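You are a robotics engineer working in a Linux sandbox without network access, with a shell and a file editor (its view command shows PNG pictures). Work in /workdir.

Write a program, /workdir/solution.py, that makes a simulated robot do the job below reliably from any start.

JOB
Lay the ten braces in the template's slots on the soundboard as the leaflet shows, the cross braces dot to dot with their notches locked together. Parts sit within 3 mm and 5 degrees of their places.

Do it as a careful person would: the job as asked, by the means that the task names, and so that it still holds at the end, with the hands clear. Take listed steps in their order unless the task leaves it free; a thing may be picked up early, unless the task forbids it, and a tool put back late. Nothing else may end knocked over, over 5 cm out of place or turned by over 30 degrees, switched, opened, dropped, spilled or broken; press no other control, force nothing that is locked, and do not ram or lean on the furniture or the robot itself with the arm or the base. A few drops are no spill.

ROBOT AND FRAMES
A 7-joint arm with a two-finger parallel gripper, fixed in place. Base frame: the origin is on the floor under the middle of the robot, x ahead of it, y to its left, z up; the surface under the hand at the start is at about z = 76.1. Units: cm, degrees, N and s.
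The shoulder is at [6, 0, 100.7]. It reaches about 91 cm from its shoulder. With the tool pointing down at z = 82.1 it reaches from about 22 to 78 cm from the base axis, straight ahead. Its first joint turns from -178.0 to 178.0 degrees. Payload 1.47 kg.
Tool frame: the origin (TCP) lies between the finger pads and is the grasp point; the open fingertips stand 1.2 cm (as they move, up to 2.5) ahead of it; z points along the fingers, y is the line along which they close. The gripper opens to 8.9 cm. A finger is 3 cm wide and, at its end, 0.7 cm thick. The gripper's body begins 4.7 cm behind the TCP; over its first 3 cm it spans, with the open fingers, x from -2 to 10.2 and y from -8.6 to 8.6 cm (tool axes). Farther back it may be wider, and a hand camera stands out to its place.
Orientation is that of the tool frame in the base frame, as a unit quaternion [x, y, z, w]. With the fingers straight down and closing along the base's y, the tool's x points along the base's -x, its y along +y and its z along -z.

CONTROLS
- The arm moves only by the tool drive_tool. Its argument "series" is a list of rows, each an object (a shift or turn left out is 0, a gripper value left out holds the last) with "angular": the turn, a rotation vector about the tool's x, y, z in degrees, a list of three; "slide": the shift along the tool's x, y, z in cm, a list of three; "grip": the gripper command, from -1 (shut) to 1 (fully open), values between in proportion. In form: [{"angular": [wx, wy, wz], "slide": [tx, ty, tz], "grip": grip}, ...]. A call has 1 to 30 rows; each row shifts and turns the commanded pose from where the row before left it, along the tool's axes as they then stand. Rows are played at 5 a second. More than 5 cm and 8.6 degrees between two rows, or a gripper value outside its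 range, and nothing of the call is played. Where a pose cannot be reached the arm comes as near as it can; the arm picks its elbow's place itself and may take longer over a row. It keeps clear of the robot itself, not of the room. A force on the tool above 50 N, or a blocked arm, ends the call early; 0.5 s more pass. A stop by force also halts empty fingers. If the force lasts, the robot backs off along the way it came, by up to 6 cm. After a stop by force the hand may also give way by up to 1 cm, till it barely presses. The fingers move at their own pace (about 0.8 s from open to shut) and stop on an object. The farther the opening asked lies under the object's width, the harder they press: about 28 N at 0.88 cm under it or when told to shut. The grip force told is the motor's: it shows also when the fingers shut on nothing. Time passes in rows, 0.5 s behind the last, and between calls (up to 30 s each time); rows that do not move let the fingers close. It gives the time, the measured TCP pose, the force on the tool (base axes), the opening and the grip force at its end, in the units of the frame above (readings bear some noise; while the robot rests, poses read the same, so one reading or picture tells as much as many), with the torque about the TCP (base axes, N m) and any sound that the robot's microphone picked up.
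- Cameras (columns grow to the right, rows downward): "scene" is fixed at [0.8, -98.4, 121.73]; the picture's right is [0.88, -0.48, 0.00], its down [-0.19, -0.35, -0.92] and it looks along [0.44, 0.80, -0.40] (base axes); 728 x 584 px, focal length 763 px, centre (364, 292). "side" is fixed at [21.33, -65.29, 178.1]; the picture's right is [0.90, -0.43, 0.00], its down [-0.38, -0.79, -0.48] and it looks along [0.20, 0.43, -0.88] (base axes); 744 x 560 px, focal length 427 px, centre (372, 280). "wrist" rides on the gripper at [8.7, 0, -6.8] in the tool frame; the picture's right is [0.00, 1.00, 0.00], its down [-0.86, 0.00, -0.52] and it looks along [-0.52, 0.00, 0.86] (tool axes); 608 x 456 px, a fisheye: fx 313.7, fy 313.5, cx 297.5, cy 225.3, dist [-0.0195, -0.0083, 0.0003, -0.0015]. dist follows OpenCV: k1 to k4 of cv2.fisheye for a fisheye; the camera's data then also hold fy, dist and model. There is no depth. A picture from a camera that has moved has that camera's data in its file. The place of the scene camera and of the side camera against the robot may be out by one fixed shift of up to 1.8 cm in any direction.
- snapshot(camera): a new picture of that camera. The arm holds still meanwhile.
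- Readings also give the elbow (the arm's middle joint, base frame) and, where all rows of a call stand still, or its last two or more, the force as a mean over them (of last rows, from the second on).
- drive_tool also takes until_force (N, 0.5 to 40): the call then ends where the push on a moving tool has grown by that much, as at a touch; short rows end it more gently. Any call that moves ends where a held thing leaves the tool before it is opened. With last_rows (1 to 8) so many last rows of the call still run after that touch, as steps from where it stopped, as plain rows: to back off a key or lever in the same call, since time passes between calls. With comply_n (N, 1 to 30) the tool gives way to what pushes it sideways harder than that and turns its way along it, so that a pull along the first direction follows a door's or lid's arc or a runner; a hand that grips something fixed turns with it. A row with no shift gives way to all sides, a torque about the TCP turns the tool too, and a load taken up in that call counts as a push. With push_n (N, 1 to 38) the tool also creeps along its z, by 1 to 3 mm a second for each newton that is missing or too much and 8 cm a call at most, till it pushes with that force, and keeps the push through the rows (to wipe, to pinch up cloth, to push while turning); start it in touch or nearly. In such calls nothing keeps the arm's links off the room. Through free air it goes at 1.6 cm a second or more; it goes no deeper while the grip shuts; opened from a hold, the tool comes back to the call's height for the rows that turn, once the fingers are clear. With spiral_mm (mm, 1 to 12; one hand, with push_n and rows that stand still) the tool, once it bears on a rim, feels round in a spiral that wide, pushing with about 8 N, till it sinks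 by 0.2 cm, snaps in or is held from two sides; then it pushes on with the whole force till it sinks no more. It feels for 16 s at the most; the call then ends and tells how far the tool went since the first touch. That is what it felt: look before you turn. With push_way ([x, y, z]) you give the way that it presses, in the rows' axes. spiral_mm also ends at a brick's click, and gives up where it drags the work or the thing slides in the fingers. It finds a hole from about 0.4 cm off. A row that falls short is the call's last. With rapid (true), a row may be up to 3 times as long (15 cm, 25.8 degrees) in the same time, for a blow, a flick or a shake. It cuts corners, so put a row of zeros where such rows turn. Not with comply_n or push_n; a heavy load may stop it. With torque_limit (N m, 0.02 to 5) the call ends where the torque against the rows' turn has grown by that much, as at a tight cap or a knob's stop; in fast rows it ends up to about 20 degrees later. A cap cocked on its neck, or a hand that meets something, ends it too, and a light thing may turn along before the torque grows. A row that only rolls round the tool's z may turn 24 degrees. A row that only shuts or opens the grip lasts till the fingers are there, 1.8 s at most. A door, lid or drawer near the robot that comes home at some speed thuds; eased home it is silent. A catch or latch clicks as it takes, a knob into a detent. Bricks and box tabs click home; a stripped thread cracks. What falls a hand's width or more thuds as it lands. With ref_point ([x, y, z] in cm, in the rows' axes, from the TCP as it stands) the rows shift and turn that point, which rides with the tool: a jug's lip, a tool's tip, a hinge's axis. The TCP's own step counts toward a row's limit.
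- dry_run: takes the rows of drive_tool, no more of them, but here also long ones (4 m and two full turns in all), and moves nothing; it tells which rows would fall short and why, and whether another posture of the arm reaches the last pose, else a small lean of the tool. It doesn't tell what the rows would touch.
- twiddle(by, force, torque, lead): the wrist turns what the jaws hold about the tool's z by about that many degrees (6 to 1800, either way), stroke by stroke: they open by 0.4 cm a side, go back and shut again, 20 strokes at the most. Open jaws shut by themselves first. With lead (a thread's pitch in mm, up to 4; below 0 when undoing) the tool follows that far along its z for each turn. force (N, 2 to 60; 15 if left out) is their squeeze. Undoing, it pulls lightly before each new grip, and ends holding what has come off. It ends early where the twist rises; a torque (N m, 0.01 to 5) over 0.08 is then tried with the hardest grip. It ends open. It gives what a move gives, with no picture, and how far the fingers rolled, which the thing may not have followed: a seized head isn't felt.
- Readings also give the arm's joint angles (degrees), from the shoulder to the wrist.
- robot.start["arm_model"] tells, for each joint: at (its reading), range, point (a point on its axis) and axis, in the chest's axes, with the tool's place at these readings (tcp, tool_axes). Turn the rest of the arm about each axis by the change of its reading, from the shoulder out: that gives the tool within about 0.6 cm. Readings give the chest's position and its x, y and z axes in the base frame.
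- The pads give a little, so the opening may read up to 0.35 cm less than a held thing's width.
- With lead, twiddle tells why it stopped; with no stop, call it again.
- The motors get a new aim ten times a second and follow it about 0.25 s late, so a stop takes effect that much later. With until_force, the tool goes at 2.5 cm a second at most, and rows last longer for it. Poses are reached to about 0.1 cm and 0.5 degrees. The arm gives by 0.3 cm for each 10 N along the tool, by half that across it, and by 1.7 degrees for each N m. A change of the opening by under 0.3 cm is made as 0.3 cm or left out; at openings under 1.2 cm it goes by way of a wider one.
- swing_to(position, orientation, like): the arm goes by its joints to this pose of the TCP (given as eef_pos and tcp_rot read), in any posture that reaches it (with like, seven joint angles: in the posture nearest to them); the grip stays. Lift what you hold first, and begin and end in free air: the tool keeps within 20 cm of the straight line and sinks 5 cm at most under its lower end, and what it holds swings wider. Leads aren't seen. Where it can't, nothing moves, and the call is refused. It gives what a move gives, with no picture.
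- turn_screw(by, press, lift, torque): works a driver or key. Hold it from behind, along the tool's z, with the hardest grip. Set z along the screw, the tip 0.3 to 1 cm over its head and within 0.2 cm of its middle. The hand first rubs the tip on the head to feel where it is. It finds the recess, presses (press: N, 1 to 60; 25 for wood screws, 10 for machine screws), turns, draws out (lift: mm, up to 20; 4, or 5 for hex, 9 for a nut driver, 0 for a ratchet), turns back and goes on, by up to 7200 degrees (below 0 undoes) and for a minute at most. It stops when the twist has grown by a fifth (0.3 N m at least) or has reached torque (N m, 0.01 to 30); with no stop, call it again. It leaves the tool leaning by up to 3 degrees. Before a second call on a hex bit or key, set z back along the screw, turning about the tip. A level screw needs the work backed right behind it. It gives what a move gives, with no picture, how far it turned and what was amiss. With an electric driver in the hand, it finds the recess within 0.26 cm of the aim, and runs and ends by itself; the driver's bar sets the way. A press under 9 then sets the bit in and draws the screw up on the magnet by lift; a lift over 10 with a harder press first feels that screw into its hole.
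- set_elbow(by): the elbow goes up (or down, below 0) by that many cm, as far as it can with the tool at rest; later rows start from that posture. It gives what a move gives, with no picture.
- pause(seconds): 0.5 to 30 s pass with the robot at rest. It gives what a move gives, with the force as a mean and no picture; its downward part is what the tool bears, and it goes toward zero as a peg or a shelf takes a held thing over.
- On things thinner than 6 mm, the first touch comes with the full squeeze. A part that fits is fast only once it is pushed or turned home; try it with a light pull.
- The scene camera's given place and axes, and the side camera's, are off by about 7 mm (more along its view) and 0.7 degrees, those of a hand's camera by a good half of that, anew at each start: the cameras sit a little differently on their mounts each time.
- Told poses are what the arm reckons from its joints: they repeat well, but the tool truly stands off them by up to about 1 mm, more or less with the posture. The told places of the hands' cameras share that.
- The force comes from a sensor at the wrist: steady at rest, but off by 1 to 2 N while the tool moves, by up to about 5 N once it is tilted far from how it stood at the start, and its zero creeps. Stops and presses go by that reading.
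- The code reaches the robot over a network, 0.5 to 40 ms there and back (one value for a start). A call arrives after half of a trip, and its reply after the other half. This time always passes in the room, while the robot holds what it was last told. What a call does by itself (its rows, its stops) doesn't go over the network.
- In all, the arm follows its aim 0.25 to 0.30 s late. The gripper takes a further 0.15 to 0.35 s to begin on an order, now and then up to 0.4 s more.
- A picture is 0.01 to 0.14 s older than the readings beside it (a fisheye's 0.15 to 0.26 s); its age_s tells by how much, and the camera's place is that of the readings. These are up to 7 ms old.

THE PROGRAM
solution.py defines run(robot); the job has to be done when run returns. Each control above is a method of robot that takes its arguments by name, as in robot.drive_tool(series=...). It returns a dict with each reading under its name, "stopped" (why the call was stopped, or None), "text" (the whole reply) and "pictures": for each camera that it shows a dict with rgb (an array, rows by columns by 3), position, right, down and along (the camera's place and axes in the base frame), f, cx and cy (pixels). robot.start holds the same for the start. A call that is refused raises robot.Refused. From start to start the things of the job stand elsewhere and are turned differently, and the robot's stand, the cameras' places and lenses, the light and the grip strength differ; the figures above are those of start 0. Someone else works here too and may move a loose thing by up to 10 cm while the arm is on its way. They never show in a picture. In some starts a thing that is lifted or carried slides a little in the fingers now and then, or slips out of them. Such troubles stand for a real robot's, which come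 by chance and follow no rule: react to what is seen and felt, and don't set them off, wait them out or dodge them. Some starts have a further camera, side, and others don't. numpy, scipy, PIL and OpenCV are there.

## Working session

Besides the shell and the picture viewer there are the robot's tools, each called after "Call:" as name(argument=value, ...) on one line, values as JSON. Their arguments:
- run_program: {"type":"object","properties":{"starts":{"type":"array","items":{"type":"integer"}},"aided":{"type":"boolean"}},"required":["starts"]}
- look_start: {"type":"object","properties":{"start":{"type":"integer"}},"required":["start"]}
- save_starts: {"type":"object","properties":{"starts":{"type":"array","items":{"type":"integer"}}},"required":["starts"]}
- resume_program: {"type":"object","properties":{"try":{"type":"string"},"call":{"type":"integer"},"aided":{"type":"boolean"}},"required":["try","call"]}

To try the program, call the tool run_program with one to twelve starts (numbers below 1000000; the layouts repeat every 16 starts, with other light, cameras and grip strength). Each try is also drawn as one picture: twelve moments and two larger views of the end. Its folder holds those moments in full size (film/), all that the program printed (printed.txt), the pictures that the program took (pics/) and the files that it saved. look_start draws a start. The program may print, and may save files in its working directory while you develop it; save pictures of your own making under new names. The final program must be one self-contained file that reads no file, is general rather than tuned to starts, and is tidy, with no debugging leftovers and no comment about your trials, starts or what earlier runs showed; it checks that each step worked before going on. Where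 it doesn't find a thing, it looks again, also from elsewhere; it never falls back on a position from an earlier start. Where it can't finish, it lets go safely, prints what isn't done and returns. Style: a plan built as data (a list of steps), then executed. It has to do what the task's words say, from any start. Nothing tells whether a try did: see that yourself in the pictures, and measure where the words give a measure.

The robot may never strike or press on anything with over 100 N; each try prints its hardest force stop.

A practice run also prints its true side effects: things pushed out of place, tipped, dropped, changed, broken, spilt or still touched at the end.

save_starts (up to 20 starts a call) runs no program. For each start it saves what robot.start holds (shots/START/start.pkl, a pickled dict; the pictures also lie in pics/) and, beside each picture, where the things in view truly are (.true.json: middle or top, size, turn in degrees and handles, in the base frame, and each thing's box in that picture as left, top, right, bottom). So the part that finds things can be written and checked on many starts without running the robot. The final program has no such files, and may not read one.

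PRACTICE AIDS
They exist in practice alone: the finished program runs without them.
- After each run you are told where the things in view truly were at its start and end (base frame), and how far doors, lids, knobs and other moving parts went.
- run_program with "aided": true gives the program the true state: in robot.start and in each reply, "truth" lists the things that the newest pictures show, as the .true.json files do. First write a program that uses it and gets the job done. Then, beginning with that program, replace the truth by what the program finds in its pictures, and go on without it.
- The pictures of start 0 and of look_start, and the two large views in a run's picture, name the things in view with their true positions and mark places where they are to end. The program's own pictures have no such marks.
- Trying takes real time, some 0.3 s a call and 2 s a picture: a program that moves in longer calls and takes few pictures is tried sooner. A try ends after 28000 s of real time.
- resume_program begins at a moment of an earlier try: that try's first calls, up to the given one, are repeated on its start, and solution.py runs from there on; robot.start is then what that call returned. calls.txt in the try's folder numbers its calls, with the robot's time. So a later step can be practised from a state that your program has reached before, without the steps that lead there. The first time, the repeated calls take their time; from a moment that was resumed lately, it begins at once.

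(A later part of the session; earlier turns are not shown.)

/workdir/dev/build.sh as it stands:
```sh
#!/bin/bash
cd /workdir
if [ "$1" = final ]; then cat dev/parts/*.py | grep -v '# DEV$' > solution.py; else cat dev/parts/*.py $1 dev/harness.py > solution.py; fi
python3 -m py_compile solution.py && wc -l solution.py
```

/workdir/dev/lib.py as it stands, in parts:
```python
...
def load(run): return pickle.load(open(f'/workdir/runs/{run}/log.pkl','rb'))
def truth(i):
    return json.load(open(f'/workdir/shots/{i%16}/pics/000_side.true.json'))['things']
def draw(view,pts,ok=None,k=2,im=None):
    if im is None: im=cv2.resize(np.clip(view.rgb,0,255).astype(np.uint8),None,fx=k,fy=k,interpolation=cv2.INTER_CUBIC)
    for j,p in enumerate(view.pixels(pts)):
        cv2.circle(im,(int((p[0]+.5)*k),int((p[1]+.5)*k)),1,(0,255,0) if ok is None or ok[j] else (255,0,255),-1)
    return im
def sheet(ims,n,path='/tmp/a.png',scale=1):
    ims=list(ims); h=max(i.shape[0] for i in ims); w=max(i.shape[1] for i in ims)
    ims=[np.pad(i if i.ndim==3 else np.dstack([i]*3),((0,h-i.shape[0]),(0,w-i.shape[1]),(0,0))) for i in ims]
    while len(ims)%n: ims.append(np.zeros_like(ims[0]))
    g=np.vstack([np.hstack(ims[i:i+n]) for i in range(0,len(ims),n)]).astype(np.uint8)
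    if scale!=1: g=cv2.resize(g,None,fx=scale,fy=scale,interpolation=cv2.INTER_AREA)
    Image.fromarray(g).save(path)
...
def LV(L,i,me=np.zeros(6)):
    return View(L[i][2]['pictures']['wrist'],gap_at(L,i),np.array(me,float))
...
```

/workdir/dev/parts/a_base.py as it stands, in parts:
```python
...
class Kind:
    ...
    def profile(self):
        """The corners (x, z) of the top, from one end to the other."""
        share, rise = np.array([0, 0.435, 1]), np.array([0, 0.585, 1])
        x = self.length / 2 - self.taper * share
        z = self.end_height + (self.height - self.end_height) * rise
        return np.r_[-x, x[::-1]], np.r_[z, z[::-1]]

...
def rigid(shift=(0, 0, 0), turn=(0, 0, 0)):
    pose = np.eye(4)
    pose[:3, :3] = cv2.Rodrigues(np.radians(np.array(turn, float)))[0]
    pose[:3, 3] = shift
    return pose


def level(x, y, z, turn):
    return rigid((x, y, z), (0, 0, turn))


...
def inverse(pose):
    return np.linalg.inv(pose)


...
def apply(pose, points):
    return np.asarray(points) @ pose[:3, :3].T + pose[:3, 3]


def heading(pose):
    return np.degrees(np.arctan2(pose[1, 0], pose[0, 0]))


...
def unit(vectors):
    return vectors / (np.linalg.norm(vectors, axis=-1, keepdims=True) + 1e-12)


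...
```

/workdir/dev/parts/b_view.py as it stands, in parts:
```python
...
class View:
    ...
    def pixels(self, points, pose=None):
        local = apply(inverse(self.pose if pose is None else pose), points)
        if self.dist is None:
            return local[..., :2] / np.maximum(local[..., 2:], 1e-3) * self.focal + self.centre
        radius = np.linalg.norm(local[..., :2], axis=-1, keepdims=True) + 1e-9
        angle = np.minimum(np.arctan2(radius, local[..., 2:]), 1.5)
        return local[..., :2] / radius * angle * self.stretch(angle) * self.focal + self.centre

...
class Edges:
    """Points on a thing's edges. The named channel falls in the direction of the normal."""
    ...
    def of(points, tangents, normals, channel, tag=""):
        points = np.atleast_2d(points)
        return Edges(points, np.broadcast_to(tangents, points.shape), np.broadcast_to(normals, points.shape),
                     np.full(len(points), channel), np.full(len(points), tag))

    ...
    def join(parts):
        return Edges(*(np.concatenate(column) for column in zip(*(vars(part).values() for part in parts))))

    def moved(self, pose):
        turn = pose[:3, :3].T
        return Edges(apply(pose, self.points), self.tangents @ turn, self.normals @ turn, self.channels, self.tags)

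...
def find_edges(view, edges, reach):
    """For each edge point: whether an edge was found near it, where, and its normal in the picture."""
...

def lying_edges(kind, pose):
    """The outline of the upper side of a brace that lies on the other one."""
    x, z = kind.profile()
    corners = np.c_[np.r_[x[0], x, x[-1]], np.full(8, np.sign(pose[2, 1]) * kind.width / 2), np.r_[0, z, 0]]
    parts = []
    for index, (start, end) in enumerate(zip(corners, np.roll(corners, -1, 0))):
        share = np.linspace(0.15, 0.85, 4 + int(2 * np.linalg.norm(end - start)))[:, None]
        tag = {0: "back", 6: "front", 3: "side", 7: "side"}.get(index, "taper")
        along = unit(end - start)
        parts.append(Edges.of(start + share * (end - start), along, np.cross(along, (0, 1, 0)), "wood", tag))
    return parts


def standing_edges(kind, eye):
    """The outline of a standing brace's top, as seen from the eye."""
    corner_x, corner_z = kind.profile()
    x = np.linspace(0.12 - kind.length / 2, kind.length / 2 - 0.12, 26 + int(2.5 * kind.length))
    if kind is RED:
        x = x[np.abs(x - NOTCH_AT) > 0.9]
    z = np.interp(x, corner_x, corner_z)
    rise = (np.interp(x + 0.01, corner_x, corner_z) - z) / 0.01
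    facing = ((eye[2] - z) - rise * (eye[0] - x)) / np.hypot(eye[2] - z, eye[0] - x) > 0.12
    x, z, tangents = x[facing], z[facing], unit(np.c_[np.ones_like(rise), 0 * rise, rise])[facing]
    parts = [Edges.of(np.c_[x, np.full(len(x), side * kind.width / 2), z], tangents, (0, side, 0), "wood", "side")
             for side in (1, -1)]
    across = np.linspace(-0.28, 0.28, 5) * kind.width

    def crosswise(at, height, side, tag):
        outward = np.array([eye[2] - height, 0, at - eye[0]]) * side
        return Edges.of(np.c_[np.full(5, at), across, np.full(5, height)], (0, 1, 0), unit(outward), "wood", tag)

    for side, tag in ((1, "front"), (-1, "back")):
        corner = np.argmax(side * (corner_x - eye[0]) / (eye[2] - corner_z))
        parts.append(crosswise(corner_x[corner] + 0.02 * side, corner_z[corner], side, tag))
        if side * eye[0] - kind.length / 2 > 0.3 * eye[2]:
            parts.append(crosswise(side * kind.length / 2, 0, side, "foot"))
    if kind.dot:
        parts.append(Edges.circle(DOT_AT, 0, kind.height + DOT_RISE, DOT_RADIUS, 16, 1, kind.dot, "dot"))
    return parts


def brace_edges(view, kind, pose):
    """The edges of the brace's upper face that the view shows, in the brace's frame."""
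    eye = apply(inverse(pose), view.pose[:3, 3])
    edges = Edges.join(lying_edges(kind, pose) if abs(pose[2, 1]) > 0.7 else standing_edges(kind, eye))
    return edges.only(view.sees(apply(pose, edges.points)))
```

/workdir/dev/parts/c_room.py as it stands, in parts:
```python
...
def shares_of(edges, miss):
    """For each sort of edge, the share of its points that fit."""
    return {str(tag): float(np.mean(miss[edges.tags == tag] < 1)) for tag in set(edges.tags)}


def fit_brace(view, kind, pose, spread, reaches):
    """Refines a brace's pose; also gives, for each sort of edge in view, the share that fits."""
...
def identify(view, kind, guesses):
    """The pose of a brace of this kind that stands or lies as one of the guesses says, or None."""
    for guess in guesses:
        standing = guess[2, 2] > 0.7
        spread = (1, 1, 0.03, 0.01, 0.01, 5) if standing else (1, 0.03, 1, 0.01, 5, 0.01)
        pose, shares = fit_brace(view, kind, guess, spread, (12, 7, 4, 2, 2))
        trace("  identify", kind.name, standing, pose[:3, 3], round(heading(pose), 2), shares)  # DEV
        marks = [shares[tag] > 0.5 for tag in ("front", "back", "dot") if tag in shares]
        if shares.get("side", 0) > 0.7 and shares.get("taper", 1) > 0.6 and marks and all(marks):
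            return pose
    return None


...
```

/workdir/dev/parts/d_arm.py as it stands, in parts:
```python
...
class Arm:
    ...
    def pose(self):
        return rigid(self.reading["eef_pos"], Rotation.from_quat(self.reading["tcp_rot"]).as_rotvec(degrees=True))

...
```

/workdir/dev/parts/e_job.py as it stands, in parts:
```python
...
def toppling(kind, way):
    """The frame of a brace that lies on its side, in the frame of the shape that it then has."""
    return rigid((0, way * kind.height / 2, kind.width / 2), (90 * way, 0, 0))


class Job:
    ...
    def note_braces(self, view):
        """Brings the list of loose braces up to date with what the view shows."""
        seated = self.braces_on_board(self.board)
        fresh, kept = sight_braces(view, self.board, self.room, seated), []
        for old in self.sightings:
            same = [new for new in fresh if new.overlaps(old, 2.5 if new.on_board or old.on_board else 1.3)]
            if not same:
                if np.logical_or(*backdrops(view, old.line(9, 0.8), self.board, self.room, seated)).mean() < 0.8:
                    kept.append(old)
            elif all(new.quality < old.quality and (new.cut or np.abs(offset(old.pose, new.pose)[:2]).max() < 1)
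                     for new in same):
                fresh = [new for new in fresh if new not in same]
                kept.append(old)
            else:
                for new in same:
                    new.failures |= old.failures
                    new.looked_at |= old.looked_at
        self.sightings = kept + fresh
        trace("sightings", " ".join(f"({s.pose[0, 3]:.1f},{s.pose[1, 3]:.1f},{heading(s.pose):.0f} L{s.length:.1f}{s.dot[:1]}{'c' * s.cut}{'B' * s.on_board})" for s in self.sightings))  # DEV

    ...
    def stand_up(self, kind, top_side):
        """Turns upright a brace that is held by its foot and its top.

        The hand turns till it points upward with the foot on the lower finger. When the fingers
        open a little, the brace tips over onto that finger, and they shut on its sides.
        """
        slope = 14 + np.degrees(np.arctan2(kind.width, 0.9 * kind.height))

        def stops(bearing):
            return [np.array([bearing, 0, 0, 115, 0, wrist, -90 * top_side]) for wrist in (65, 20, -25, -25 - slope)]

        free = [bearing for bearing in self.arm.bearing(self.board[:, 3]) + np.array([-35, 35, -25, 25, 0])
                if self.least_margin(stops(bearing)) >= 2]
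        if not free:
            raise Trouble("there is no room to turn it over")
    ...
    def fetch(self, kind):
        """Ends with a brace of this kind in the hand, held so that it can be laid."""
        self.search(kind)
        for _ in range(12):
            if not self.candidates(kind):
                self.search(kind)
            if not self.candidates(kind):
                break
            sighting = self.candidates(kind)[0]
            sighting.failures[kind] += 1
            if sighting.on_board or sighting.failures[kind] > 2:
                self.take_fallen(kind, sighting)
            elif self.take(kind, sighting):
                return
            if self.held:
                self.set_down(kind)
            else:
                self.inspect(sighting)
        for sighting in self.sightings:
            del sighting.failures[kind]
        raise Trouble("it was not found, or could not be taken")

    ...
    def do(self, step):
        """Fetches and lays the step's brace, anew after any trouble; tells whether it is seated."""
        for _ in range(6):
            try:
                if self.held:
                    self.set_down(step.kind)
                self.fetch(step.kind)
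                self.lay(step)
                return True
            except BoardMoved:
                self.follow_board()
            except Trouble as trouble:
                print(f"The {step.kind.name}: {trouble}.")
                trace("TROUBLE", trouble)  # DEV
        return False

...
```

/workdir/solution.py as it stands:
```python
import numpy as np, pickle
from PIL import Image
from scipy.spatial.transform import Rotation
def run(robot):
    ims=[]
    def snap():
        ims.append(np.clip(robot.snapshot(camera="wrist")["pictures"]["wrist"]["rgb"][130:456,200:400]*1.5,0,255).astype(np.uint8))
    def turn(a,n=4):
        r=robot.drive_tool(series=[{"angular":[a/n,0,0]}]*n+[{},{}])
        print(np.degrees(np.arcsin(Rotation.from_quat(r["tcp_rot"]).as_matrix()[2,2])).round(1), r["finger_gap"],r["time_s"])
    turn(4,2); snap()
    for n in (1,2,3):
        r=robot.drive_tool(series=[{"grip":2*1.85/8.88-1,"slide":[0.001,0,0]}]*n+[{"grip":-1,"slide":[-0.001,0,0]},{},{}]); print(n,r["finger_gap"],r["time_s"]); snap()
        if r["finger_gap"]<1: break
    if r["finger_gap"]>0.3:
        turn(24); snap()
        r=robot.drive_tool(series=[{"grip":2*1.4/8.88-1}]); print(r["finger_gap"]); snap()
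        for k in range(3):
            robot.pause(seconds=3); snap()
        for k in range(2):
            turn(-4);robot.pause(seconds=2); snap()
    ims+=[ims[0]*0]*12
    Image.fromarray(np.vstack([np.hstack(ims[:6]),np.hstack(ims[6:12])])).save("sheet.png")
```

View /workdir/start0/pics/000_side.png

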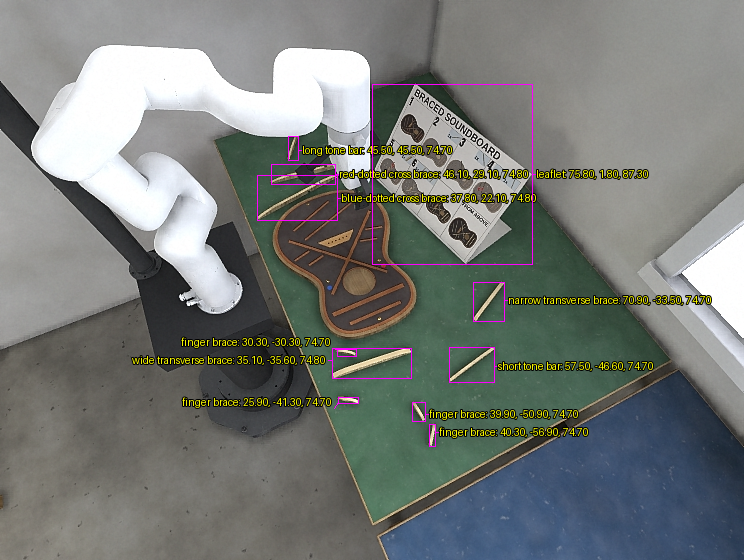

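```bash
cd /workdir; cat > /tmp/t.py <<'E'
exec(open('/workdir/dev/lib.py').read())
L=load('011_start0'); me=[-0.319,-0.235,0.635,-0.003,-0.029,-0.15]
ims=[]
def crop(v,kind,pose,k=6,r=45):
    e=brace_edges(v,kind,pose).moved(pose)
    im=draw(v,e.points,k=k)
    c=v.pixels(apply(pose,[(0,0,0.6)]))[0]
    r=int(r); x0=int(max(0,c[0]-r)*k); y0=int(max(0,c[1]-r*1.3)*k)
    return cv2.resize(im[y0:y0+int(2.6*r*k),x0:x0+2*r*k],(380,494),interpolation=cv2.INTER_AREA)
v=LV(L,127,me); ims.append(crop(v,FINGER,level(25.86,-41.469,73.873,144.15)))
v=LV(L,135,me); ims.append(crop(v,FINGER,level(25.902,-41.424,73.904,144.24)))
def lying(p,h):
    best=None
    for way in (1,-1):
        P=level(0,0,0,h)@rigid(turn=(90*way,0,0)); P[:3,3]=p
        _,s=fit_brace(v,FINGER,P,[1e-3]*6,(2,2))
        if best is None or sum(s.values())>best[0]: best=(sum(s.values()),P)
    return best[1]
v=LV(L,203,me); ims.append(crop(v,FINGER,lying((26.18,-41.562,74.27),142.13),r=65))
v=LV(L,212,me); ims.append(crop(v,FINGER,lying((25.955,-41.392,74.255),141.68)))
sheet(ims,4)
print([ (t['name'],t.get('size')) for t in truth(0)])
E
python3 /tmp/t.py
```

```text
[('red-dotted cross brace', [29.5, 0.8, 1.6]), ('blue-dotted cross brace', [29.5, 0.8, 1.6]), ('long tone bar', [19.1, 0.7, 1.4]), ('short tone bar', [14.4, 0.7, 1.4]), ('wide transverse brace', [20.4, 1.2, 1.7]), ('narrow transverse brace', [14.4, 0.9, 1.5]), ('finger brace', [4.8, 0.7, 1.4]), ('finger brace', [4.8, 0.7, 1.4]), ('finger brace', [4.8, 0.7, 1.4]), ('finger brace', [4.8, 0.7, 1.4]), ('leaflet', [42.0, 19.3, 26.5])]
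```

View /tmp/a.png

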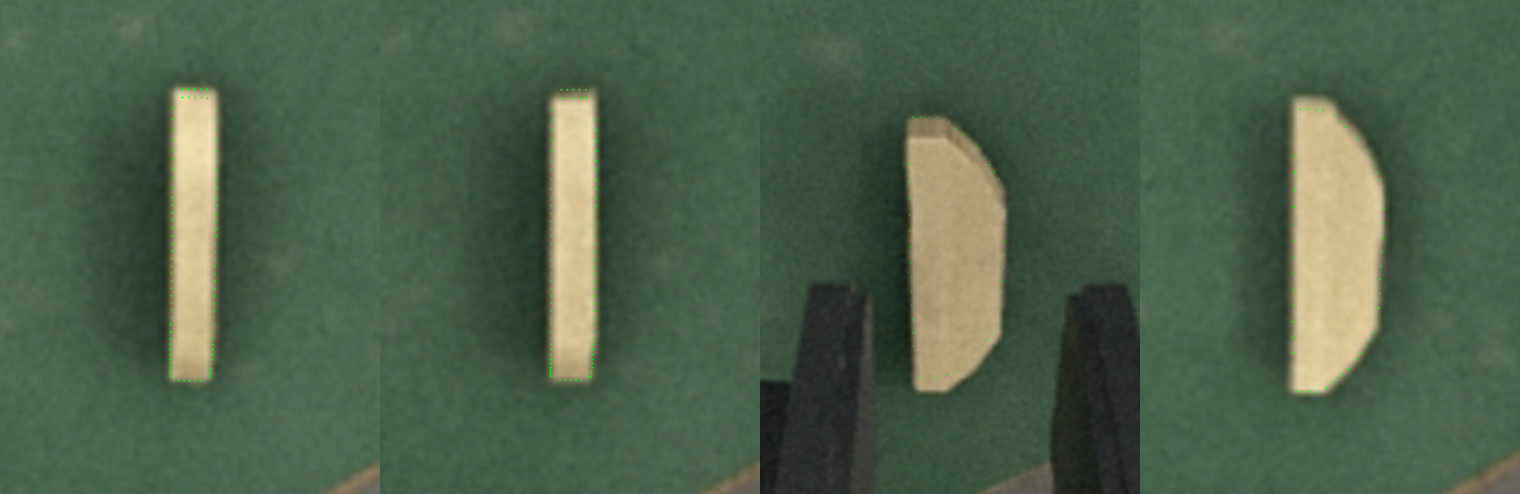

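```bash
cd /workdir; cat > /tmp/t.py <<'E'
exec(open('/workdir/dev/lib.py').read())
L=load('011_start0'); me=[-0.319,-0.235,0.635,-0.003,-0.029,-0.15]
ims=[]
for i in (127,135):
    v=LV(L,i,me); P=level(25.88,-41.44,73.89,144.2)
    print(v.tool[:3,3],L[i][2]['pictures']['wrist'].get('age_s'), apply(inverse(P),v.pose[:3,3]))
    px=v.pixels(apply(P,[(-2.4,0,0),(-2.4,0,.48),(2.4,0,0),(2.4,0,.48)])); print(px.ravel())
    u=int(round(px[0,0])); v0=int(px[:,1].min())
    print(v0-4,v.rgb[v0-4:v0+9,u,0].astype(int), v.rgb[v0-4:v0+9,u,1].astype(int))
    v1=int(px[:,1].max()); print(v1-6,v.rgb[v1-6:v1+6,u,0].astype(int))
E
python3 /tmp/t.py
```

```text
[ 25.865 -41.397  86.98 ] 0.228 [-8.486 -0.391 19.185]
[303.493 151.563 303.615 153.87  302.416 216.966 302.498 220.398]
147 [ 62  65  62  69 109 175 215 225 226 229 230 229 230] [ 87  89  84  82 113 168 199 204 205 209 209 209 208]
214 [199 198 191 182 179 171 150 102  74  63  64  66]
[ 25.957 -41.473  86.975] 0.209 [-8.61  -0.357 19.175]
[303.079 153.246 303.196 155.593 302.281 218.373 302.364 221.827]
149 [ 63  60  58  61  82 119 159 203 223 225 224 218 218] [ 87  83  78  74  87 113 146 189 206 207 207 200 200]
215 [207 201 197 186 179 176 172 128  85  62  60  64]
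```

```bash
cd /workdir; python3 - <<'E'
import re
def sub(f,a,b,n=1):
    s=open(f).read(); assert s.count(a)>=1,(f,a); open(f,'w').write(s.replace(a,b) if n==0 else s.replace(a,b,n))
B='dev/parts/b_view.py'; C='dev/parts/c_room.py'; E='dev/parts/e_job.py'
s=open(B).read()
i=s.index('def lying_edges'); j=s.index('def standing_edges')
s=s[:i]+'''def lying_edges(kind, eye):
    """The outline of a brace that lies on its side, as seen from the eye."""
    x, z = kind.profile()
    corners = np.c_[np.r_[x[0], x, x[-1]], np.zeros(8), np.r_[0, z, 0]]
    parts = []
    for index, (start, end) in enumerate(zip(corners, np.roll(corners, -1, 0))):
        share = np.linspace(0.15, 0.85, 4 + int(2 * np.linalg.norm(end - start)))[:, None]
        tag = {0: "back", 6: "front", 3: "side", 7: "side"}.get(index, "taper")
        along = unit(end - start)
        outward = np.cross(along, (0, 1, 0))
        face = (0, -np.sign(eye[1] * (outward @ (eye - start))) * kind.width / 2, 0)
        parts.append(Edges.of(start + share * (end - start) + face, along, outward, "wood", tag))
    return parts


'''+s[j:]
s=s.replace("lying_edges(kind, pose) if abs(pose[2, 1]) > 0.7 else standing_edges(kind, eye))","(lying_edges if abs(pose[2, 1]) > 0.7 else standing_edges)(kind, eye))")
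s=s.replace('''"""The edges of the brace's upper face that the view shows, in the brace's frame."""''','''"""The brace's edges that the view shows, in the brace's frame."""''')
open(B,'w').write(s)
sub(C,'''    return {str(tag): float(np.mean(miss[edges.tags == tag] < 1)) for tag in set(edges.tags)}''',
'''    return {str(tag): float(np.mean(miss[edges.tags == tag] < (1 if tag == "side" else 1.5))) for tag in set(edges.tags)}''')
sub(C,'''        pose, shares = fit_brace(view, kind, guess, spread, (12, 7, 4, 2, 2))
''','''        pose, shares = fit_brace(view, kind, guess, spread, (12, 7, 4, 2, 2))
        edges = brace_edges(view, kind, pose)
        found = find_edges(view, edges.moved(pose), 4)[0]
''')
sub(C,'''        marks = [shares[tag] > 0.5 for tag in ("front", "back", "dot") if tag in shares]
        if shares.get("side", 0) > 0.7 and shares.get("taper", 1) > 0.6 and marks and all(marks):''',
'''        ends = [found[edges.tags == tag].mean() > 0.5 for tag in ("front", "back") if tag in shares]
        marked = "dot" in shares or ends
        if shares.get("side", 0) > 0.7 and min(shares.get("taper", 1), shares.get("dot", 1)) > 0.55 and marked and all(ends):''')
sub(E,'''        trace("sightings", " ".join(f"({s.pose[0, 3]:.1f},{s.pose[1, 3]:.1f},{heading(s.pose):.0f} L{s.length:.1f}{s.dot[:1]}{'c' * s.cut}{'B' * s.on_board})" for s in self.sightings))  # DEV''',
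'''        trace("sightings", len(kept), " ".join(f"({s.pose[0, 3]:.1f},{s.pose[1, 3]:.1f},{heading(s.pose):.0f} L{s.length:.1f}{s.dot[:1]}{'c' * s.cut}{'B' * s.on_board})" for s in fresh))  # DEV''')
sub(E,'slope = 14 + np.degrees(np.arctan2(kind.width, 0.9 * kind.height))','slope = 20')
sub(E,'for _ in range(12):\n            if not self.candidates','for _ in range(5):\n            if not self.candidates')
sub(E,'        for _ in range(6):\n            try:','        for _ in range(3):\n            try:')
E
cat > /tmp/t.py <<'E'
exec(open('/workdir/dev/lib.py').read())
L=load('011_start0'); me=[-0.319,-0.235,0.635,-0.003,-0.029,-0.15]
for i,p,h in ((127,(25.86,-41.47),144),(135,(25.86,-41.47),144),(200,(25.6,-41.6),142),(203,(25.6,-41.6),142),(212,(25.6,-41.6),142),(243,(28.7,-41.6),-38),(332,(28.7,-41.6),-38)):
    v=LV(L,i,me); P=level(*p,73.89,h)
    trace=lambda *a:None
    r=identify(v,FINGER,[P]+[P@toppling(FINGER,w) for w in (1,-1)])
    print(i, None if r is None else (r[:3,3],r[2,:3],fit_brace(v,FINGER,r,[1e-3]*6,(2,2))[1]))
E
python3 /tmp/t.py; dev/build.sh
```

```text
127 (array([ 25.863, -41.471,  73.882]), array([ 0., -0.,  1.]), {'back': 0.0, 'foot': 1.0, 'front': 1.0, 'side': 1.0})
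135 (array([ 25.905, -41.427,  73.913]), array([ 0., -0.,  1.]), {'back': 1.0, 'foot': 0.0, 'front': 1.0, 'side': 1.0})
200 (array([ 25.846, -41.335,  74.196]), array([-0., -1., -0.]), {'back': 0.0, 'taper': 1.0, 'front': 1.0, 'side': 1.0})
203 (array([ 25.875, -41.329,  74.212]), array([-0., -1.,  0.]), {'back': 1.0, 'taper': 1.0, 'front': 1.0, 'side': 1.0})
212 (array([ 25.915, -41.342,  74.2  ]), array([-0., -1., -0.]), {'back': 1.0, 'taper': 1.0, 'front': 1.0, 'side': 1.0})
243 (array([ 28.895, -41.275,  74.158]), array([ 0.,  1., -0.]), {'back': 1.0, 'taper': 1.0, 'front': 1.0, 'side': 1.0})
332 (array([ 28.984, -41.296,  74.256]), array([-0.,  1.,  0.]), {'back': 1.0, 'taper': 1.0, 'front': 1.0, 'side': 1.0})
1609 solution.py
```

Call:
run_program(starts=[1,2,3,4,5,6], aided=true)

```text
start 1: the program ran to its end; ended at 377 s after 270 calls; force stops 0; side effects: none; picture: runs/014_start1/film.png
truly, at the start (base frame, cm): red-dotted cross brace middle [12.0, 51.3, 74.8], turned 40.0 degrees; blue-dotted cross brace middle [17.6, 64.5, 74.8], turned 48.0 degrees; long tone bar middle [6.1, 71.6, 74.7], turned -51.0 degrees; short tone bar middle [74.6, 0.1, 74.7], turned -159.0 degrees; wide transverse brace middle [67.6, 23.9, 74.8], turned 54.0 degrees; narrow transverse brace middle [53.2, 0.0, 74.7], turned -13.0 degrees; finger brace middle [78.7, 22.2, 74.7], turned 8.0 degrees; finger brace middle [28.8, 21.5, 74.7], turned 31.0 degrees; finger brace middle [50.8, 10.7, 74.7], turned -155.0 degrees; finger brace middle [34.0, 14.6, 74.7], turned -51.0 degrees
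truly, at the end (base frame, cm): red-dotted cross brace middle [34.3, 35.4, 76.9], turned 0.0 degrees; blue-dotted cross brace middle [37.5, 38.6, 76.9], turned -90.0 degrees; long tone bar middle [27.6, 46.2, 76.8], turned 66.0 degrees; short tone bar middle [74.6, 0.1, 74.7], turned -159.0 degrees; wide transverse brace middle [67.6, 23.9, 74.8], turned 54.0 degrees; narrow transverse brace middle [53.3, 3.3, 74.7], turned -13.0 degrees; finger brace middle [78.7, 22.2, 74.7], turned 8.0 degrees; finger brace middle [28.8, 21.5, 74.7], turned 31.0 degrees; finger brace middle [50.8, 10.7, 74.7], turned -155.0 degrees; finger brace middle [34.0, 14.6, 74.7], turned -51.0 degrees; leaflet middle [60.1, 61.1, 87.3], turned -30.0 degrees
The short tone bar: it was not found, or could not be taken.
The short tone bar: it was not found, or could not be taken.
The short tone bar: it was not found, or could not be taken.

start 2: the program ran to its end; ended at 430 s after 325 calls; force stops 0; side effects: none; picture: runs/014_start2/film.png
truly, at the start (base frame, cm): red-dotted cross brace middle [50.6, 24.1, 74.8], turned -171.0 degrees; blue-dotted cross brace middle [52.1, 17.7, 74.8], turned -175.0 degrees; long tone bar middle [52.2, 38.8, 74.7], turned 135.0 degrees; short tone bar middle [34.0, -53.6, 74.7], turned 50.0 degrees; wide transverse brace middle [60.4, -40.0, 74.8], turned 157.0 degrees; narrow transverse brace middle [30.4, -41.5, 74.7], turned 154.0 degrees; finger brace middle [46.9, -37.1, 74.7], turned 56.0 degrees; finger brace middle [44.9, -46.4, 74.7], turned -56.0 degrees; finger brace middle [46.4, -62.6, 74.7], turned 165.0 degrees; finger brace middle [52.5, -55.2, 74.7], turned -3.0 degrees
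truly, at the end (base frame, cm): red-dotted cross brace middle [39.2, -9.2, 76.9], turned -45.0 degrees; blue-dotted cross brace middle [43.7, -9.3, 76.9], turned -135.0 degrees; long tone bar middle [42.1, 3.1, 76.8], turned -159.0 degrees; short tone bar middle [38.0, 6.9, 76.8], turned -157.0 degrees; wide transverse brace middle [41.5, -25.2, 76.9], turned -180.0 degrees; narrow transverse brace middle [41.5, -29.4, 76.8], turned 180.0 degrees; finger brace middle [33.5, -8.0, 76.8], turned -165.0 degrees; finger brace middle [30.3, -5.0, 76.8], turned -166.0 degrees; finger brace middle [52.6, -5.0, 76.8], turned 165.0 degrees; finger brace middle [49.6, -8.0, 76.8], turned -15.0 degrees; leaflet middle [75.3, -8.7, 87.3], turned -90.0 degrees

start 3: the program ran to its end; ended at 322 s after 256 calls; force stops 0; side effects: none; picture: runs/014_start3/film.png
truly, at the start (base frame, cm): red-dotted cross brace middle [49.1, 32.2, 74.8], turned -1.0 degrees; blue-dotted cross brace middle [53.4, 39.3, 74.8], turned 6.0 degrees; long tone bar middle [64.5, 52.6, 74.7], turned 96.0 degrees; short tone bar middle [44.4, -29.8, 74.7], turned -164.0 degrees; wide transverse brace middle [66.7, -29.5, 74.8], turned -147.0 degrees; narrow transverse brace middle [48.6, -39.9, 74.7], turned -7.0 degrees; finger brace middle [29.8, -3.0, 74.7], turned -31.0 degrees; finger brace middle [32.4, -21.3, 74.7], turned 107.0 degrees; finger brace middle [68.3, -42.4, 74.7], turned 124.0 degrees; finger brace middle [30.3, -43.4, 74.7], turned 87.0 degrees; leaflet middle [80.3, 1.4, 87.3], turned -79.0 degrees
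truly, at the end (base frame, cm): red-dotted cross brace middle [44.1, 5.8, 76.9], turned -45.0 degrees; blue-dotted cross brace middle [48.7, 5.8, 76.9], turned -135.0 degrees; long tone bar middle [47.2, 18.1, 76.8], turned -159.0 degrees; short tone bar middle [43.0, 21.9, 76.8], turned -157.0 degrees; wide transverse brace middle [66.7, -29.5, 74.8], turned -147.0 degrees; narrow transverse brace middle [48.6, -39.9, 74.7], turned -7.0 degrees; finger brace middle [35.4, 10.0, 76.8], turned 15.0 degrees; finger brace middle [38.6, 7.0, 76.8], turned -165.0 degrees; finger brace middle [68.3, -42.4, 74.7], turned 124.0 degrees; finger brace middle [30.3, -43.4, 74.7], turned 87.0 degrees; leaflet middle [80.3, 1.4, 87.3], turned -79.0 degrees
The finger brace: it has slid too far in the fingers.
The finger brace: it has slid too far in the fingers.
The finger brace: it has slid too far in the fingers.

start 4: the program ran to its end; ended at 372 s after 264 calls; force stops 0; side effects: none; picture: runs/014_start4/film.png
truly, at the start (base frame, cm): red-dotted cross brace middle [24.0, 50.3, 74.8], turned 45.0 degrees; blue-dotted cross brace middle [19.1, 51.8, 74.8], turned 45.0 degrees; long tone bar middle [19.3, 70.9, 74.7], turned -79.0 degrees; short tone bar middle [83.2, 13.4, 74.7], turned -153.0 degrees; wide transverse brace middle [65.4, 10.8, 74.8], turned 40.0 degrees; narrow transverse brace middle [59.8, -3.3, 74.7], turned -51.0 degrees; finger brace middle [36.0, 14.5, 74.7], turned -80.0 degrees; finger brace middle [56.9, -7.6, 74.7], turned 159.0 degrees; finger brace middle [41.6, 6.6, 74.7], turned 153.0 degrees; finger brace middle [82.6, 3.6, 74.7], turned -55.0 degrees
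truly, at the end (base frame, cm): red-dotted cross brace middle [41.3, 28.3, 76.9], turned 0.0 degrees; blue-dotted cross brace middle [44.5, 31.5, 76.9], turned -90.0 degrees; long tone bar middle [34.6, 39.0, 76.8], turned -114.0 degrees; short tone bar middle [83.2, 13.4, 74.7], turned -153.0 degrees; wide transverse brace middle [65.4, 10.8, 74.8], turned 40.0 degrees; narrow transverse brace middle [62.8, -6.3, 74.7], turned -51.0 degrees; finger brace middle [36.0, 14.5, 74.7], turned -80.0 degrees; finger brace middle [56.9, -7.6, 74.7], turned 159.0 degrees; finger brace middle [41.6, 6.6, 74.7], turned 153.0 degrees; finger brace middle [82.6, 3.6, 74.7], turned -55.0 degrees; leaflet middle [66.9, 45.2, 87.3], turned -48.0 degrees
The short tone bar: it was not found, or could not be taken.
The short tone bar: it was not found, or could not be taken.
The short tone bar: it was not found, or could not be taken.

start 5: the program ran to its end; ended at 388 s after 282 calls; force stops 0; side effects: none; picture: runs/014_start5/film.png
truly, at the start (base frame, cm): red-dotted cross brace middle [42.1, 18.2, 74.8], turned -172.0 degrees; blue-dotted cross brace middle [41.0, 24.1, 74.8], turned -3.0 degrees; long tone bar middle [54.3, 35.0, 74.7], turned -36.0 degrees; short tone bar middle [56.1, -57.4, 74.7], turned -120.0 degrees; wide transverse brace middle [49.5, -37.8, 74.8], turned 2.0 degrees; narrow transverse brace middle [66.9, -49.8, 74.7], turned 103.0 degrees; finger brace middle [37.6, -44.4, 74.7], turned -84.0 degrees; finger brace middle [28.2, -45.8, 74.7], turned -88.0 degrees; finger brace middle [41.4, -47.1, 74.7], turned 72.0 degrees; finger brace middle [25.2, -38.8, 74.7], turned 77.0 degrees; leaflet middle [76.8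, -18.8, 87.3], turned -84.0 degrees
truly, at the end (base frame, cm): red-dotted cross brace middle [39.2, -9.3, 76.9], turned -45.0 degrees; blue-dotted cross brace middle [43.8, -9.2, 76.9], turned -135.0 degrees; long tone bar middle [42.1, 3.1, 76.8], turned 21.0 degrees; short tone bar middle [56.1, -57.4, 74.7], turned -120.0 degrees; wide transverse brace middle [49.5, -37.8, 74.8], turned 2.0 degrees; narrow transverse brace middle [63.8, -34.5, 74.7], turned 102.0 degrees; finger brace middle [37.6, -44.4, 74.7], turned -84.0 degrees; finger brace middle [28.2, -45.8, 74.7], turned -88.0 degrees; finger brace middle [41.4, -47.1, 74.7], turned 72.0 degrees; finger brace middle [25.2, -38.8, 74.7], turned 77.0 degrees; leaflet middle [76.8, -18.8, 87.3], turned -84.0 degrees
The short tone bar: it was not found, or could not be taken.
The short tone bar: it was not found, or could not be taken.
The short tone bar: it was not found, or could not be taken.

start 6: the program ran to its end; ended at 429 s after 317 calls; force stops 0; side effects: none; picture: runs/014_start6/film.png
truly, at the start (base frame, cm): red-dotted cross brace middle [21.6, 62.7, 74.8], turned 40.0 degrees; blue-dotted cross brace middle [16.6, 67.0, 74.8], turned -133.0 degrees; long tone bar middle [4.9, 73.1, 74.7], turned -72.0 degrees; short tone bar middle [76.1, -2.0, 74.7], turned -159.0 degrees; wide transverse brace middle [78.0, 32.3, 74.8], turned -128.0 degrees; narrow transverse brace middle [69.9, 14.5, 74.7], turned 41.0 degrees; finger brace middle [31.0, 24.3, 74.7], turned -72.0 degrees; finger brace middle [56.5, 16.4, 74.7], turned -153.0 degrees; finger brace middle [53.3, 2.8, 74.7], turned -59.0 degrees; finger brace middle [67.0, 29.5, 74.7], turned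 -123.0 degrees
truly, at the end (base frame, cm): red-dotted cross brace middle [37.8, 38.9, 76.9], turned 0.0 degrees; blue-dotted cross brace middle [41.0, 42.2, 76.9], turned -90.0 degrees; long tone bar middle [31.1, 49.7, 76.8], turned -114.0 degrees; short tone bar middle [76.1, -2.0, 74.7], turned -159.0 degrees; wide transverse brace middle [78.0, 32.3, 74.8], turned -128.0 degrees; narrow transverse brace middle [60.6, 12.5, 74.7], turned 45.0 degrees; finger brace middle [31.0, 24.3, 74.7], turned -72.0 degrees; finger brace middle [56.5, 16.4, 74.7], turned -153.0 degrees; finger brace middle [53.3, 2.8, 74.7], turned -59.0 degrees; finger brace middle [67.0, 29.5, 74.7], turned -123.0 degrees; leaflet middle [68.5, 62.6, 87.3], turned -41.0 degrees
The red-dotted cross brace: it did not go into its slot.
The short tone bar: it was not found, or could not be taken.
The short tone bar: it was not found, or could not be taken.
The short tone bar: it was not found, or could not be taken.
```

```bash
cd /workdir; grep -n "" runs/014_start1/trace.txt | sed -n '/===== short/,$p' | cut -d: -f2- | cut -c1-230 | head -40; echo; grep sightings runs/014_start1/trace.txt | head -8 | cut -c1-300; for s in 1 2 3 4 5 6; do tail -1 runs/014_start$s/trace.txt; done
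```

```text
[96|26] ===== short tone bar 141.3
[96|26] grasp 0.03 True [ 0.    0.   -3.12  0.    0.    0.  ] [  -0.   -0. -180.] [  0.019  19.936   0.    127.949   0.002  32.112  13.031]
[100|27]   identify short tone bar True [53.182  0.048 73.82 ] 168.39 {back:1.00 front:1.00 side:0.31}
[100|27]   identify short tone bar False [53.047 -0.422 74.09 ] 166.68 {back:1.00 front:1.00 side:0.63 taper:0.14}
[100|27]   identify short tone bar False [53.277  0.535 74.093] 166.66 {back:1.00 front:1.00 side:0.63 taper:0.11}
[104|28] sightings 5 (53.3,0.1,167 L14.3) (50.8,10.7,-154 L4.8) (49.6,26.7,45 L2.2B)
[104|28] grasp 0.03 True [ 0.    0.   -3.12  0.    0.    0.  ] [  -0.   -0. -180.] [  0.082  19.872   0.    128.053   0.002  32.073  13.355]
[108|29]   identify short tone bar True [53.224  0.214 73.82 ] 166.7 {back:1.00 front:1.00 side:0.50}
[108|29]   identify short tone bar False [53.067 -0.41  74.087] 166.78 {back:1.00 front:1.00 side:0.63 taper:0.14}
[108|29]   identify short tone bar False [53.283  0.551 74.077] 166.73 {back:1.00 front:1.00 side:0.63 taper:0.14}
[112|30] sightings 5 (53.2,0.1,167 L14.3) (50.8,10.8,-154 L4.8)
[118|32] fallen [60.141 -1.505 75.05 ] [46.36   1.746 75.059]
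[118|32] grasp 0.03 False [ 0.    0.   -2.59  0.    0.    0.  ] [  -0.   -0. -180.] [  0.139  19.724   0.    128.03    0.018  32.279  13.397]
[125|32] closed None 0.91 [-0.009 -0.028  0.354  0.228  0.01  -0.175] [-0.1, -0.1, 0.2]
[127|32] set down [53.279  3.147 73.767] -13.098131161370514
[131|32] set [ 0.003  0.019 -0.637  0.228 -0.026  0.   ]
[133|32] grasp 0.03 True [ 0.    0.   -3.12  0.    0.    0.  ] [ 0.  0. -0.] [  3.804  20.046   0.    127.773   0.002  32.178  16.901]
[138|33]   identify short tone bar True [53.199  3.274 73.831] -13.23 {back:1.00 front:1.00 side:0.50}
[138|33]   identify short tone bar False [53.261  3.61  74.056] -13.28 {back:1.00 front:1.00 side:0.63 taper:0.14}
[138|33]   identify short tone bar False [53.041  2.649 74.073] -13.26 {back:1.00 front:1.00 side:0.63 taper:0.14}
[142|34] sightings 5 (53.3,3.2,167 L14.3) (50.8,10.8,-155 L4.8)
[142|34] grasp 0.03 True [ 0.    0.   -3.12  0.    0.    0.  ] [  -0.   -0. -180.] [  3.861  20.02    0.    127.815   0.002  32.162  17.03 ]
[146|35]   identify short tone bar True [53.222  3.294 73.826] 166.78 {back:1.00 front:1.00 side:0.50}
[146|35]   identify short tone bar False [53.053  2.671 74.068] 166.86 {back:1.00 front:1.00 side:0.63 taper:0.14}
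[146|35]   identify short tone bar False [53.284  3.628 74.063] 166.76 {back:1.00 front:1.00 side:0.63 taper:0.14}
[150|36] sightings 5 (53.3,3.2,167 L14.3) (50.8,10.8,-155 L4.8)
[150|36] TROUBLE it was not found, or could not be taken
[150|36] grasp 0.03 True [ 0.    0.   -3.12  0.    0.    0.  ] [  -0.   -0. -180.] [  3.827  20.041   0.    127.782   0.002  32.175  17.011]
[154|37]   identify short tone bar True [53.238  3.309 73.832] 166.77 {back:1.00 front:1.00 side:0.50}
[154|37]   identify short tone bar False [53.082  2.695 74.064] 166.8 {back:1.00 front:1.00 side:0.63 taper:0.14}
[154|37]   identify short tone bar False [53.3    3.649 74.057] 166.81 {back:1.00 front:1.00 side:0.63 taper:0.14}
[158|38] sightings 6 (53.3,3.2,167 L14.3) (49.4,26.7,47 L2.1B)
[158|38] grasp 0.03 True [ 0.    0.   -3.12  0.    0.    0.  ] [  -0.   -0. -180.] [  3.827  20.015   0.    127.824   0.002  32.159  16.996]
[162|39]   identify short tone bar True [53.243  3.279 73.818] 166.79 {back:1.00 front:1.00 side:0.50}
[162|39]   identify short tone bar False [53.08   2.656 74.094] 166.9 {back:1.00 front:1.00 side:0.63 taper:0.14}
[162|39]   identify short tone bar False [53.303  3.613 74.077] 166.87 {back:1.00 front:1.00 side:0.63 taper:0.14}
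[166|40] sightings 5 (53.3,3.2,167 L14.3) (50.9,10.8,-154 L4.8)
[172|42] fallen [60.156  1.599 75.016] [46.349  4.83  75.074]
[172|42] grasp 0.03 False [ 0.    0.   -2.59  0.    0.    0.  ] [  -0.    0. -180.] [  3.867  19.984   0.    127.58    0.126  32.654  16.932]
[179|42] closed None 0.88 [-0.017 -0.024  0.295 -0.127  0.13   0.041] [0.2, -0.4, 0.2]

[21|7] sightings 0 (67.6,23.5,54 L20.3) (52.7,0.2,167 L13.9) (33.9,14.7,128 L4.9) (28.9,21.5,-148 L4.9) (50.7,10.6,-154 L4.6) (77.6,22.0,-171 L3.8) (22.3,59.0,51 L3.5c) (79.7,2.5,-141 L1.6c)
[21|7] sightings 5 (17.8,64.3,48 L29.1) (13.6,52.7,-141 L25.4c) (67.8,23.7,54 L20.3) (9.2,67.7,130 L10.9c) (78.2,22.1,-176 L4.6)
[21|7] sightings 10 
[21|7] sightings 9 (28.9,21.5,-148 L4.9)
[21|7] sightings 8 (33.9,14.8,128 L4.9) (29.0,21.6,-149 L5.0)
[21|7] sightings 9 (78.3,22.1,-175 L4.7)
[21|7] sightings 7 (12.7,51.8,-140 L27.7c) (17.5,64.5,47 L29.3b) (6.1,71.4,129 L18.9)
[21|7] sightings 5 (67.5,24.0,54 L20.3) (53.3,0.0,167 L14.4) (74.6,0.2,-159 L14.3) (51.0,10.9,-155 L4.9) (78.5,22.3,-172 L4.8)
[270|60] END real 420 cpu 26
[325|86] END real 508 cpu 21
[256|69] END real 414 cpu 21
[264|59] END real 399 cpu 26
[282|66] END real 419 cpu 28
[317|78] END real 473 cpu 26
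```

```bash
cd /workdir; for s in 1 2 3 4 5 6; do echo "--- $s"; grep -E "DOWN|TROUBLE|STOPPED|TEXT|REFUSED" runs/014_start$s/trace.txt | grep -v "push on\|until_force" | cut -c1-170 | head -24; done
```

```text
--- 1
[43|13] DOWN red-dotted cross brace 0 [-0.038  0.008  0.149  0.102 -0.053  0.226] [-0.1, -0.2, 0.0] [0.04, -0.01, 0.0]
[67|19] DOWN blue-dotted cross brace 0 [-0.072 -0.004  0.146  0.096 -0.068  0.223] [-0.1, 0.2, 1.0] [-0.07, 0.01, -0.01]
[92|25] DOWN long tone bar 0 [ 0.068  0.092  0.125  0.322 -0.028 -0.104] [0.1, -0.3, 0.5] [-0.07, 0.05, 0.02]
[150|36] TROUBLE it was not found, or could not be taken
[204|46] TROUBLE it was not found, or could not be taken
[258|56] TROUBLE it was not found, or could not be taken
--- 2
[40|12] DOWN red-dotted cross brace 0 [ 0.006  0.041  0.098 -0.078 -0.152  0.115] [0.2, 0.0, 0.3] [-0.04, -0.01, -0.02]
[64|18] DOWN blue-dotted cross brace 0 [-0.075  0.042  0.786 -0.062  0.061  0.126] [-0.3, 0.1, -0.1] [-0.02, -0.06, 0.02]
[69|20] DOWN blue-dotted cross brace 1 [-0.039  0.041  0.148 -0.054  0.05  -0.082] [0.1, 0.3, 0.5] [0.03, -0.04, 0.03]
[92|26] DOWN long tone bar 0 [-0.02  -0.022  0.067 -0.246 -0.127 -0.127] [-0.1, -0.2, 0.3] [0.04, -0.04, 0.01]
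[149|39] DOWN short tone bar 0 [ 0.05   0.023  0.006  0.107 -0.088  0.052] [0.4, -0.1, 0.0] [0.02, 0.06, 0.0]
[172|45] DOWN finger brace 0 [ 0.019  0.035  0.078  0.044 -0.038  0.145] [0.3, -0.2, 1.0] [0.01, 0.0, -0.01]
[207|54] DOWN finger brace 0 [-0.012  0.003  0.567 -0.031  0.104  0.072] [0.0, -0.1, 0.5] [0.03, 0.01, 0.01]
[212|56] DOWN finger brace 1 [-0.016 -0.043  0.122  0.114  0.36  -0.162] [0.5, -0.1, 0.6] [-0.01, 0.03, 0.0]
[235|62] DOWN finger brace 0 [-0.029  0.039  0.041 -0.023 -0.033  0.124] [-0.1, 0.0, 0.6] [0.02, 0.0, 0.0]
[258|68] DOWN finger brace 0 [ 0.008  0.001  0.057 -0.247  0.042  0.257] [0.3, 0.0, 0.4] [0.01, 0.05, -0.01]
[281|74] DOWN wide transverse brace 0 [ 0.006  0.018  0.069 -0.077 -0.118  0.085] [0.2, 0.3, 0.6] [-0.04, 0.05, -0.01]
[308|81] DOWN narrow transverse brace 0 [-0.048  0.011  0.064 -0.004  0.191 -0.083] [0.4, 0.2, 0.4] [-0.04, 0.05, -0.01]
--- 3
[40|12] DOWN red-dotted cross brace 0 [ 0.019  0.05   0.076 -0.024 -0.038  0.138] [-0.4, 0.3, 0.4] [-0.1, -0.08, -0.04]
[63|18] DOWN blue-dotted cross brace 0 [ 0.063 -0.003  0.802  0.266  0.023 -0.195] [-0.1, -0.1, 0.5] [0.0, 0.0, -0.01]
[68|20] DOWN blue-dotted cross brace 1 [-0.094 -0.006  0.075 -0.034 -0.084 -0.095] [-0.2, -0.2, 0.3] [0.09, -0.08, 0.0]
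[91|26] DOWN long tone bar 0 [ 0.027  0.023  0.099  0.188  0.016 -0.187] [0.0, -0.1, -0.1] [0.04, -0.03, -0.01]
[114|32] DOWN short tone bar 0 [0.034 0.054 0.023 0.084 0.236 0.22 ] [0.0, -0.3, -0.1] [0.05, 0.0, 0.0]
[144|41] REFUSED swing_to it found no way there; nothing moved
[166|47] DOWN finger brace 0 [0.07  0.029 0.104 0.017 0.007 0.097] [-0.2, 0.0, -0.5] [-0.01, -0.03, 0.0]
[188|53] TROUBLE it has slid too far in the fingers
[215|59] TROUBLE it has slid too far in the fingers
[242|65] TROUBLE it has slid too far in the fingers
--- 4
[40|12] DOWN red-dotted cross brace 0 [ 0.004  0.001  0.103 -0.035 -0.035 -0.087] [-0.4, 0.0, 0.5] [-0.01, -0.08, -0.01]
[63|18] DOWN blue-dotted cross brace 0 [-0.073  0.054  0.113 -0.1    0.103  0.089] [-0.3, -0.3, 1.0] [0.12, -0.04, -0.02]
[86|24] DOWN long tone bar 0 [ 0.003 -0.05   0.107 -0.127 -0.322 -0.151] [-0.2, 0.0, 0.3] [0.0, -0.04, 0.0]
[144|35] TROUBLE it was not found, or could not be taken
[198|45] TROUBLE it was not found, or could not be taken
[252|55] TROUBLE it was not found, or could not be taken
--- 5
[41|12] DOWN red-dotted cross brace 0 [ 0.057  0.003  0.202 -0.124  0.009  0.212] [0.0, -0.1, 0.3] [0.01, 0.0, 0.0]
[76|23] DOWN blue-dotted cross brace 5 [0.007 0.068 0.867 0.065 0.179 0.104] [0.0, -0.2, 0.1] [0.03, 0.0, 0.0]
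[81|25] DOWN blue-dotted cross brace 6 [-0.069  0.012  0.178  0.027 -0.011 -0.01 ] [0.2, 0.0, 0.8] [-0.03, 0.07, 0.0]
[104|31] DOWN long tone bar 0 [ 0.052  0.006  0.202  0.194 -0.011 -0.165] [0.3, -0.4, 0.6] [0.06, 0.05, 0.0]
[162|42] TROUBLE it was not found, or could not be taken
[216|52] TROUBLE it was not found, or could not be taken
[270|62] TROUBLE it was not found, or could not be taken
--- 6
[40|12] DOWN red-dotted cross brace 0 [ 0.128 -0.     0.38   0.094 -0.157  0.222] [-0.1, -0.2, 0.1] [0.03, -0.02, 0.0]
[49|16] DOWN red-dotted cross brace 3 [ 0.224  0.044  0.322 -0.013 -0.393  0.028] [-0.1, -0.3, 0.8] [0.0, -0.1, 0.0]
[60|21] DOWN red-dotted cross brace 7 [ 0.005 -0.004  0.527 -0.16   0.278 -0.37 ] [0.5, 0.0, 1.0] [0.01, 0.18, -0.01]
[62|22] TROUBLE it did not go into its slot
[90|28] DOWN red-dotted cross brace 0 [ 0.164  0.005  0.387 -0.004 -0.512  0.044] [0.0, 0.0, 0.4] [0.0, -0.03, -0.01]
[95|30] DOWN red-dotted cross brace 1 [-0.108  0.02   0.034  0.041  0.095 -0.164] [-0.1, 0.0, 0.5] [-0.01, -0.07, 0.03]
[120|36] DOWN blue-dotted cross brace 0 [-0.039  0.043  0.167  0.219 -0.116 -0.227] [-0.1, 0.1, 0.7] [-0.05, 0.0, -0.02]
[143|42] DOWN long tone bar 0 [ 0.019  0.05   0.099  0.042  0.088 -0.235] [-0.1, 0.1, 0.7] [0.02, -0.03, -0.01]
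[197|54] TROUBLE it was not found, or could not be taken
[251|64] TROUBLE it was not found, or could not be taken
[305|74] TROUBLE it was not found, or could not be taken
```

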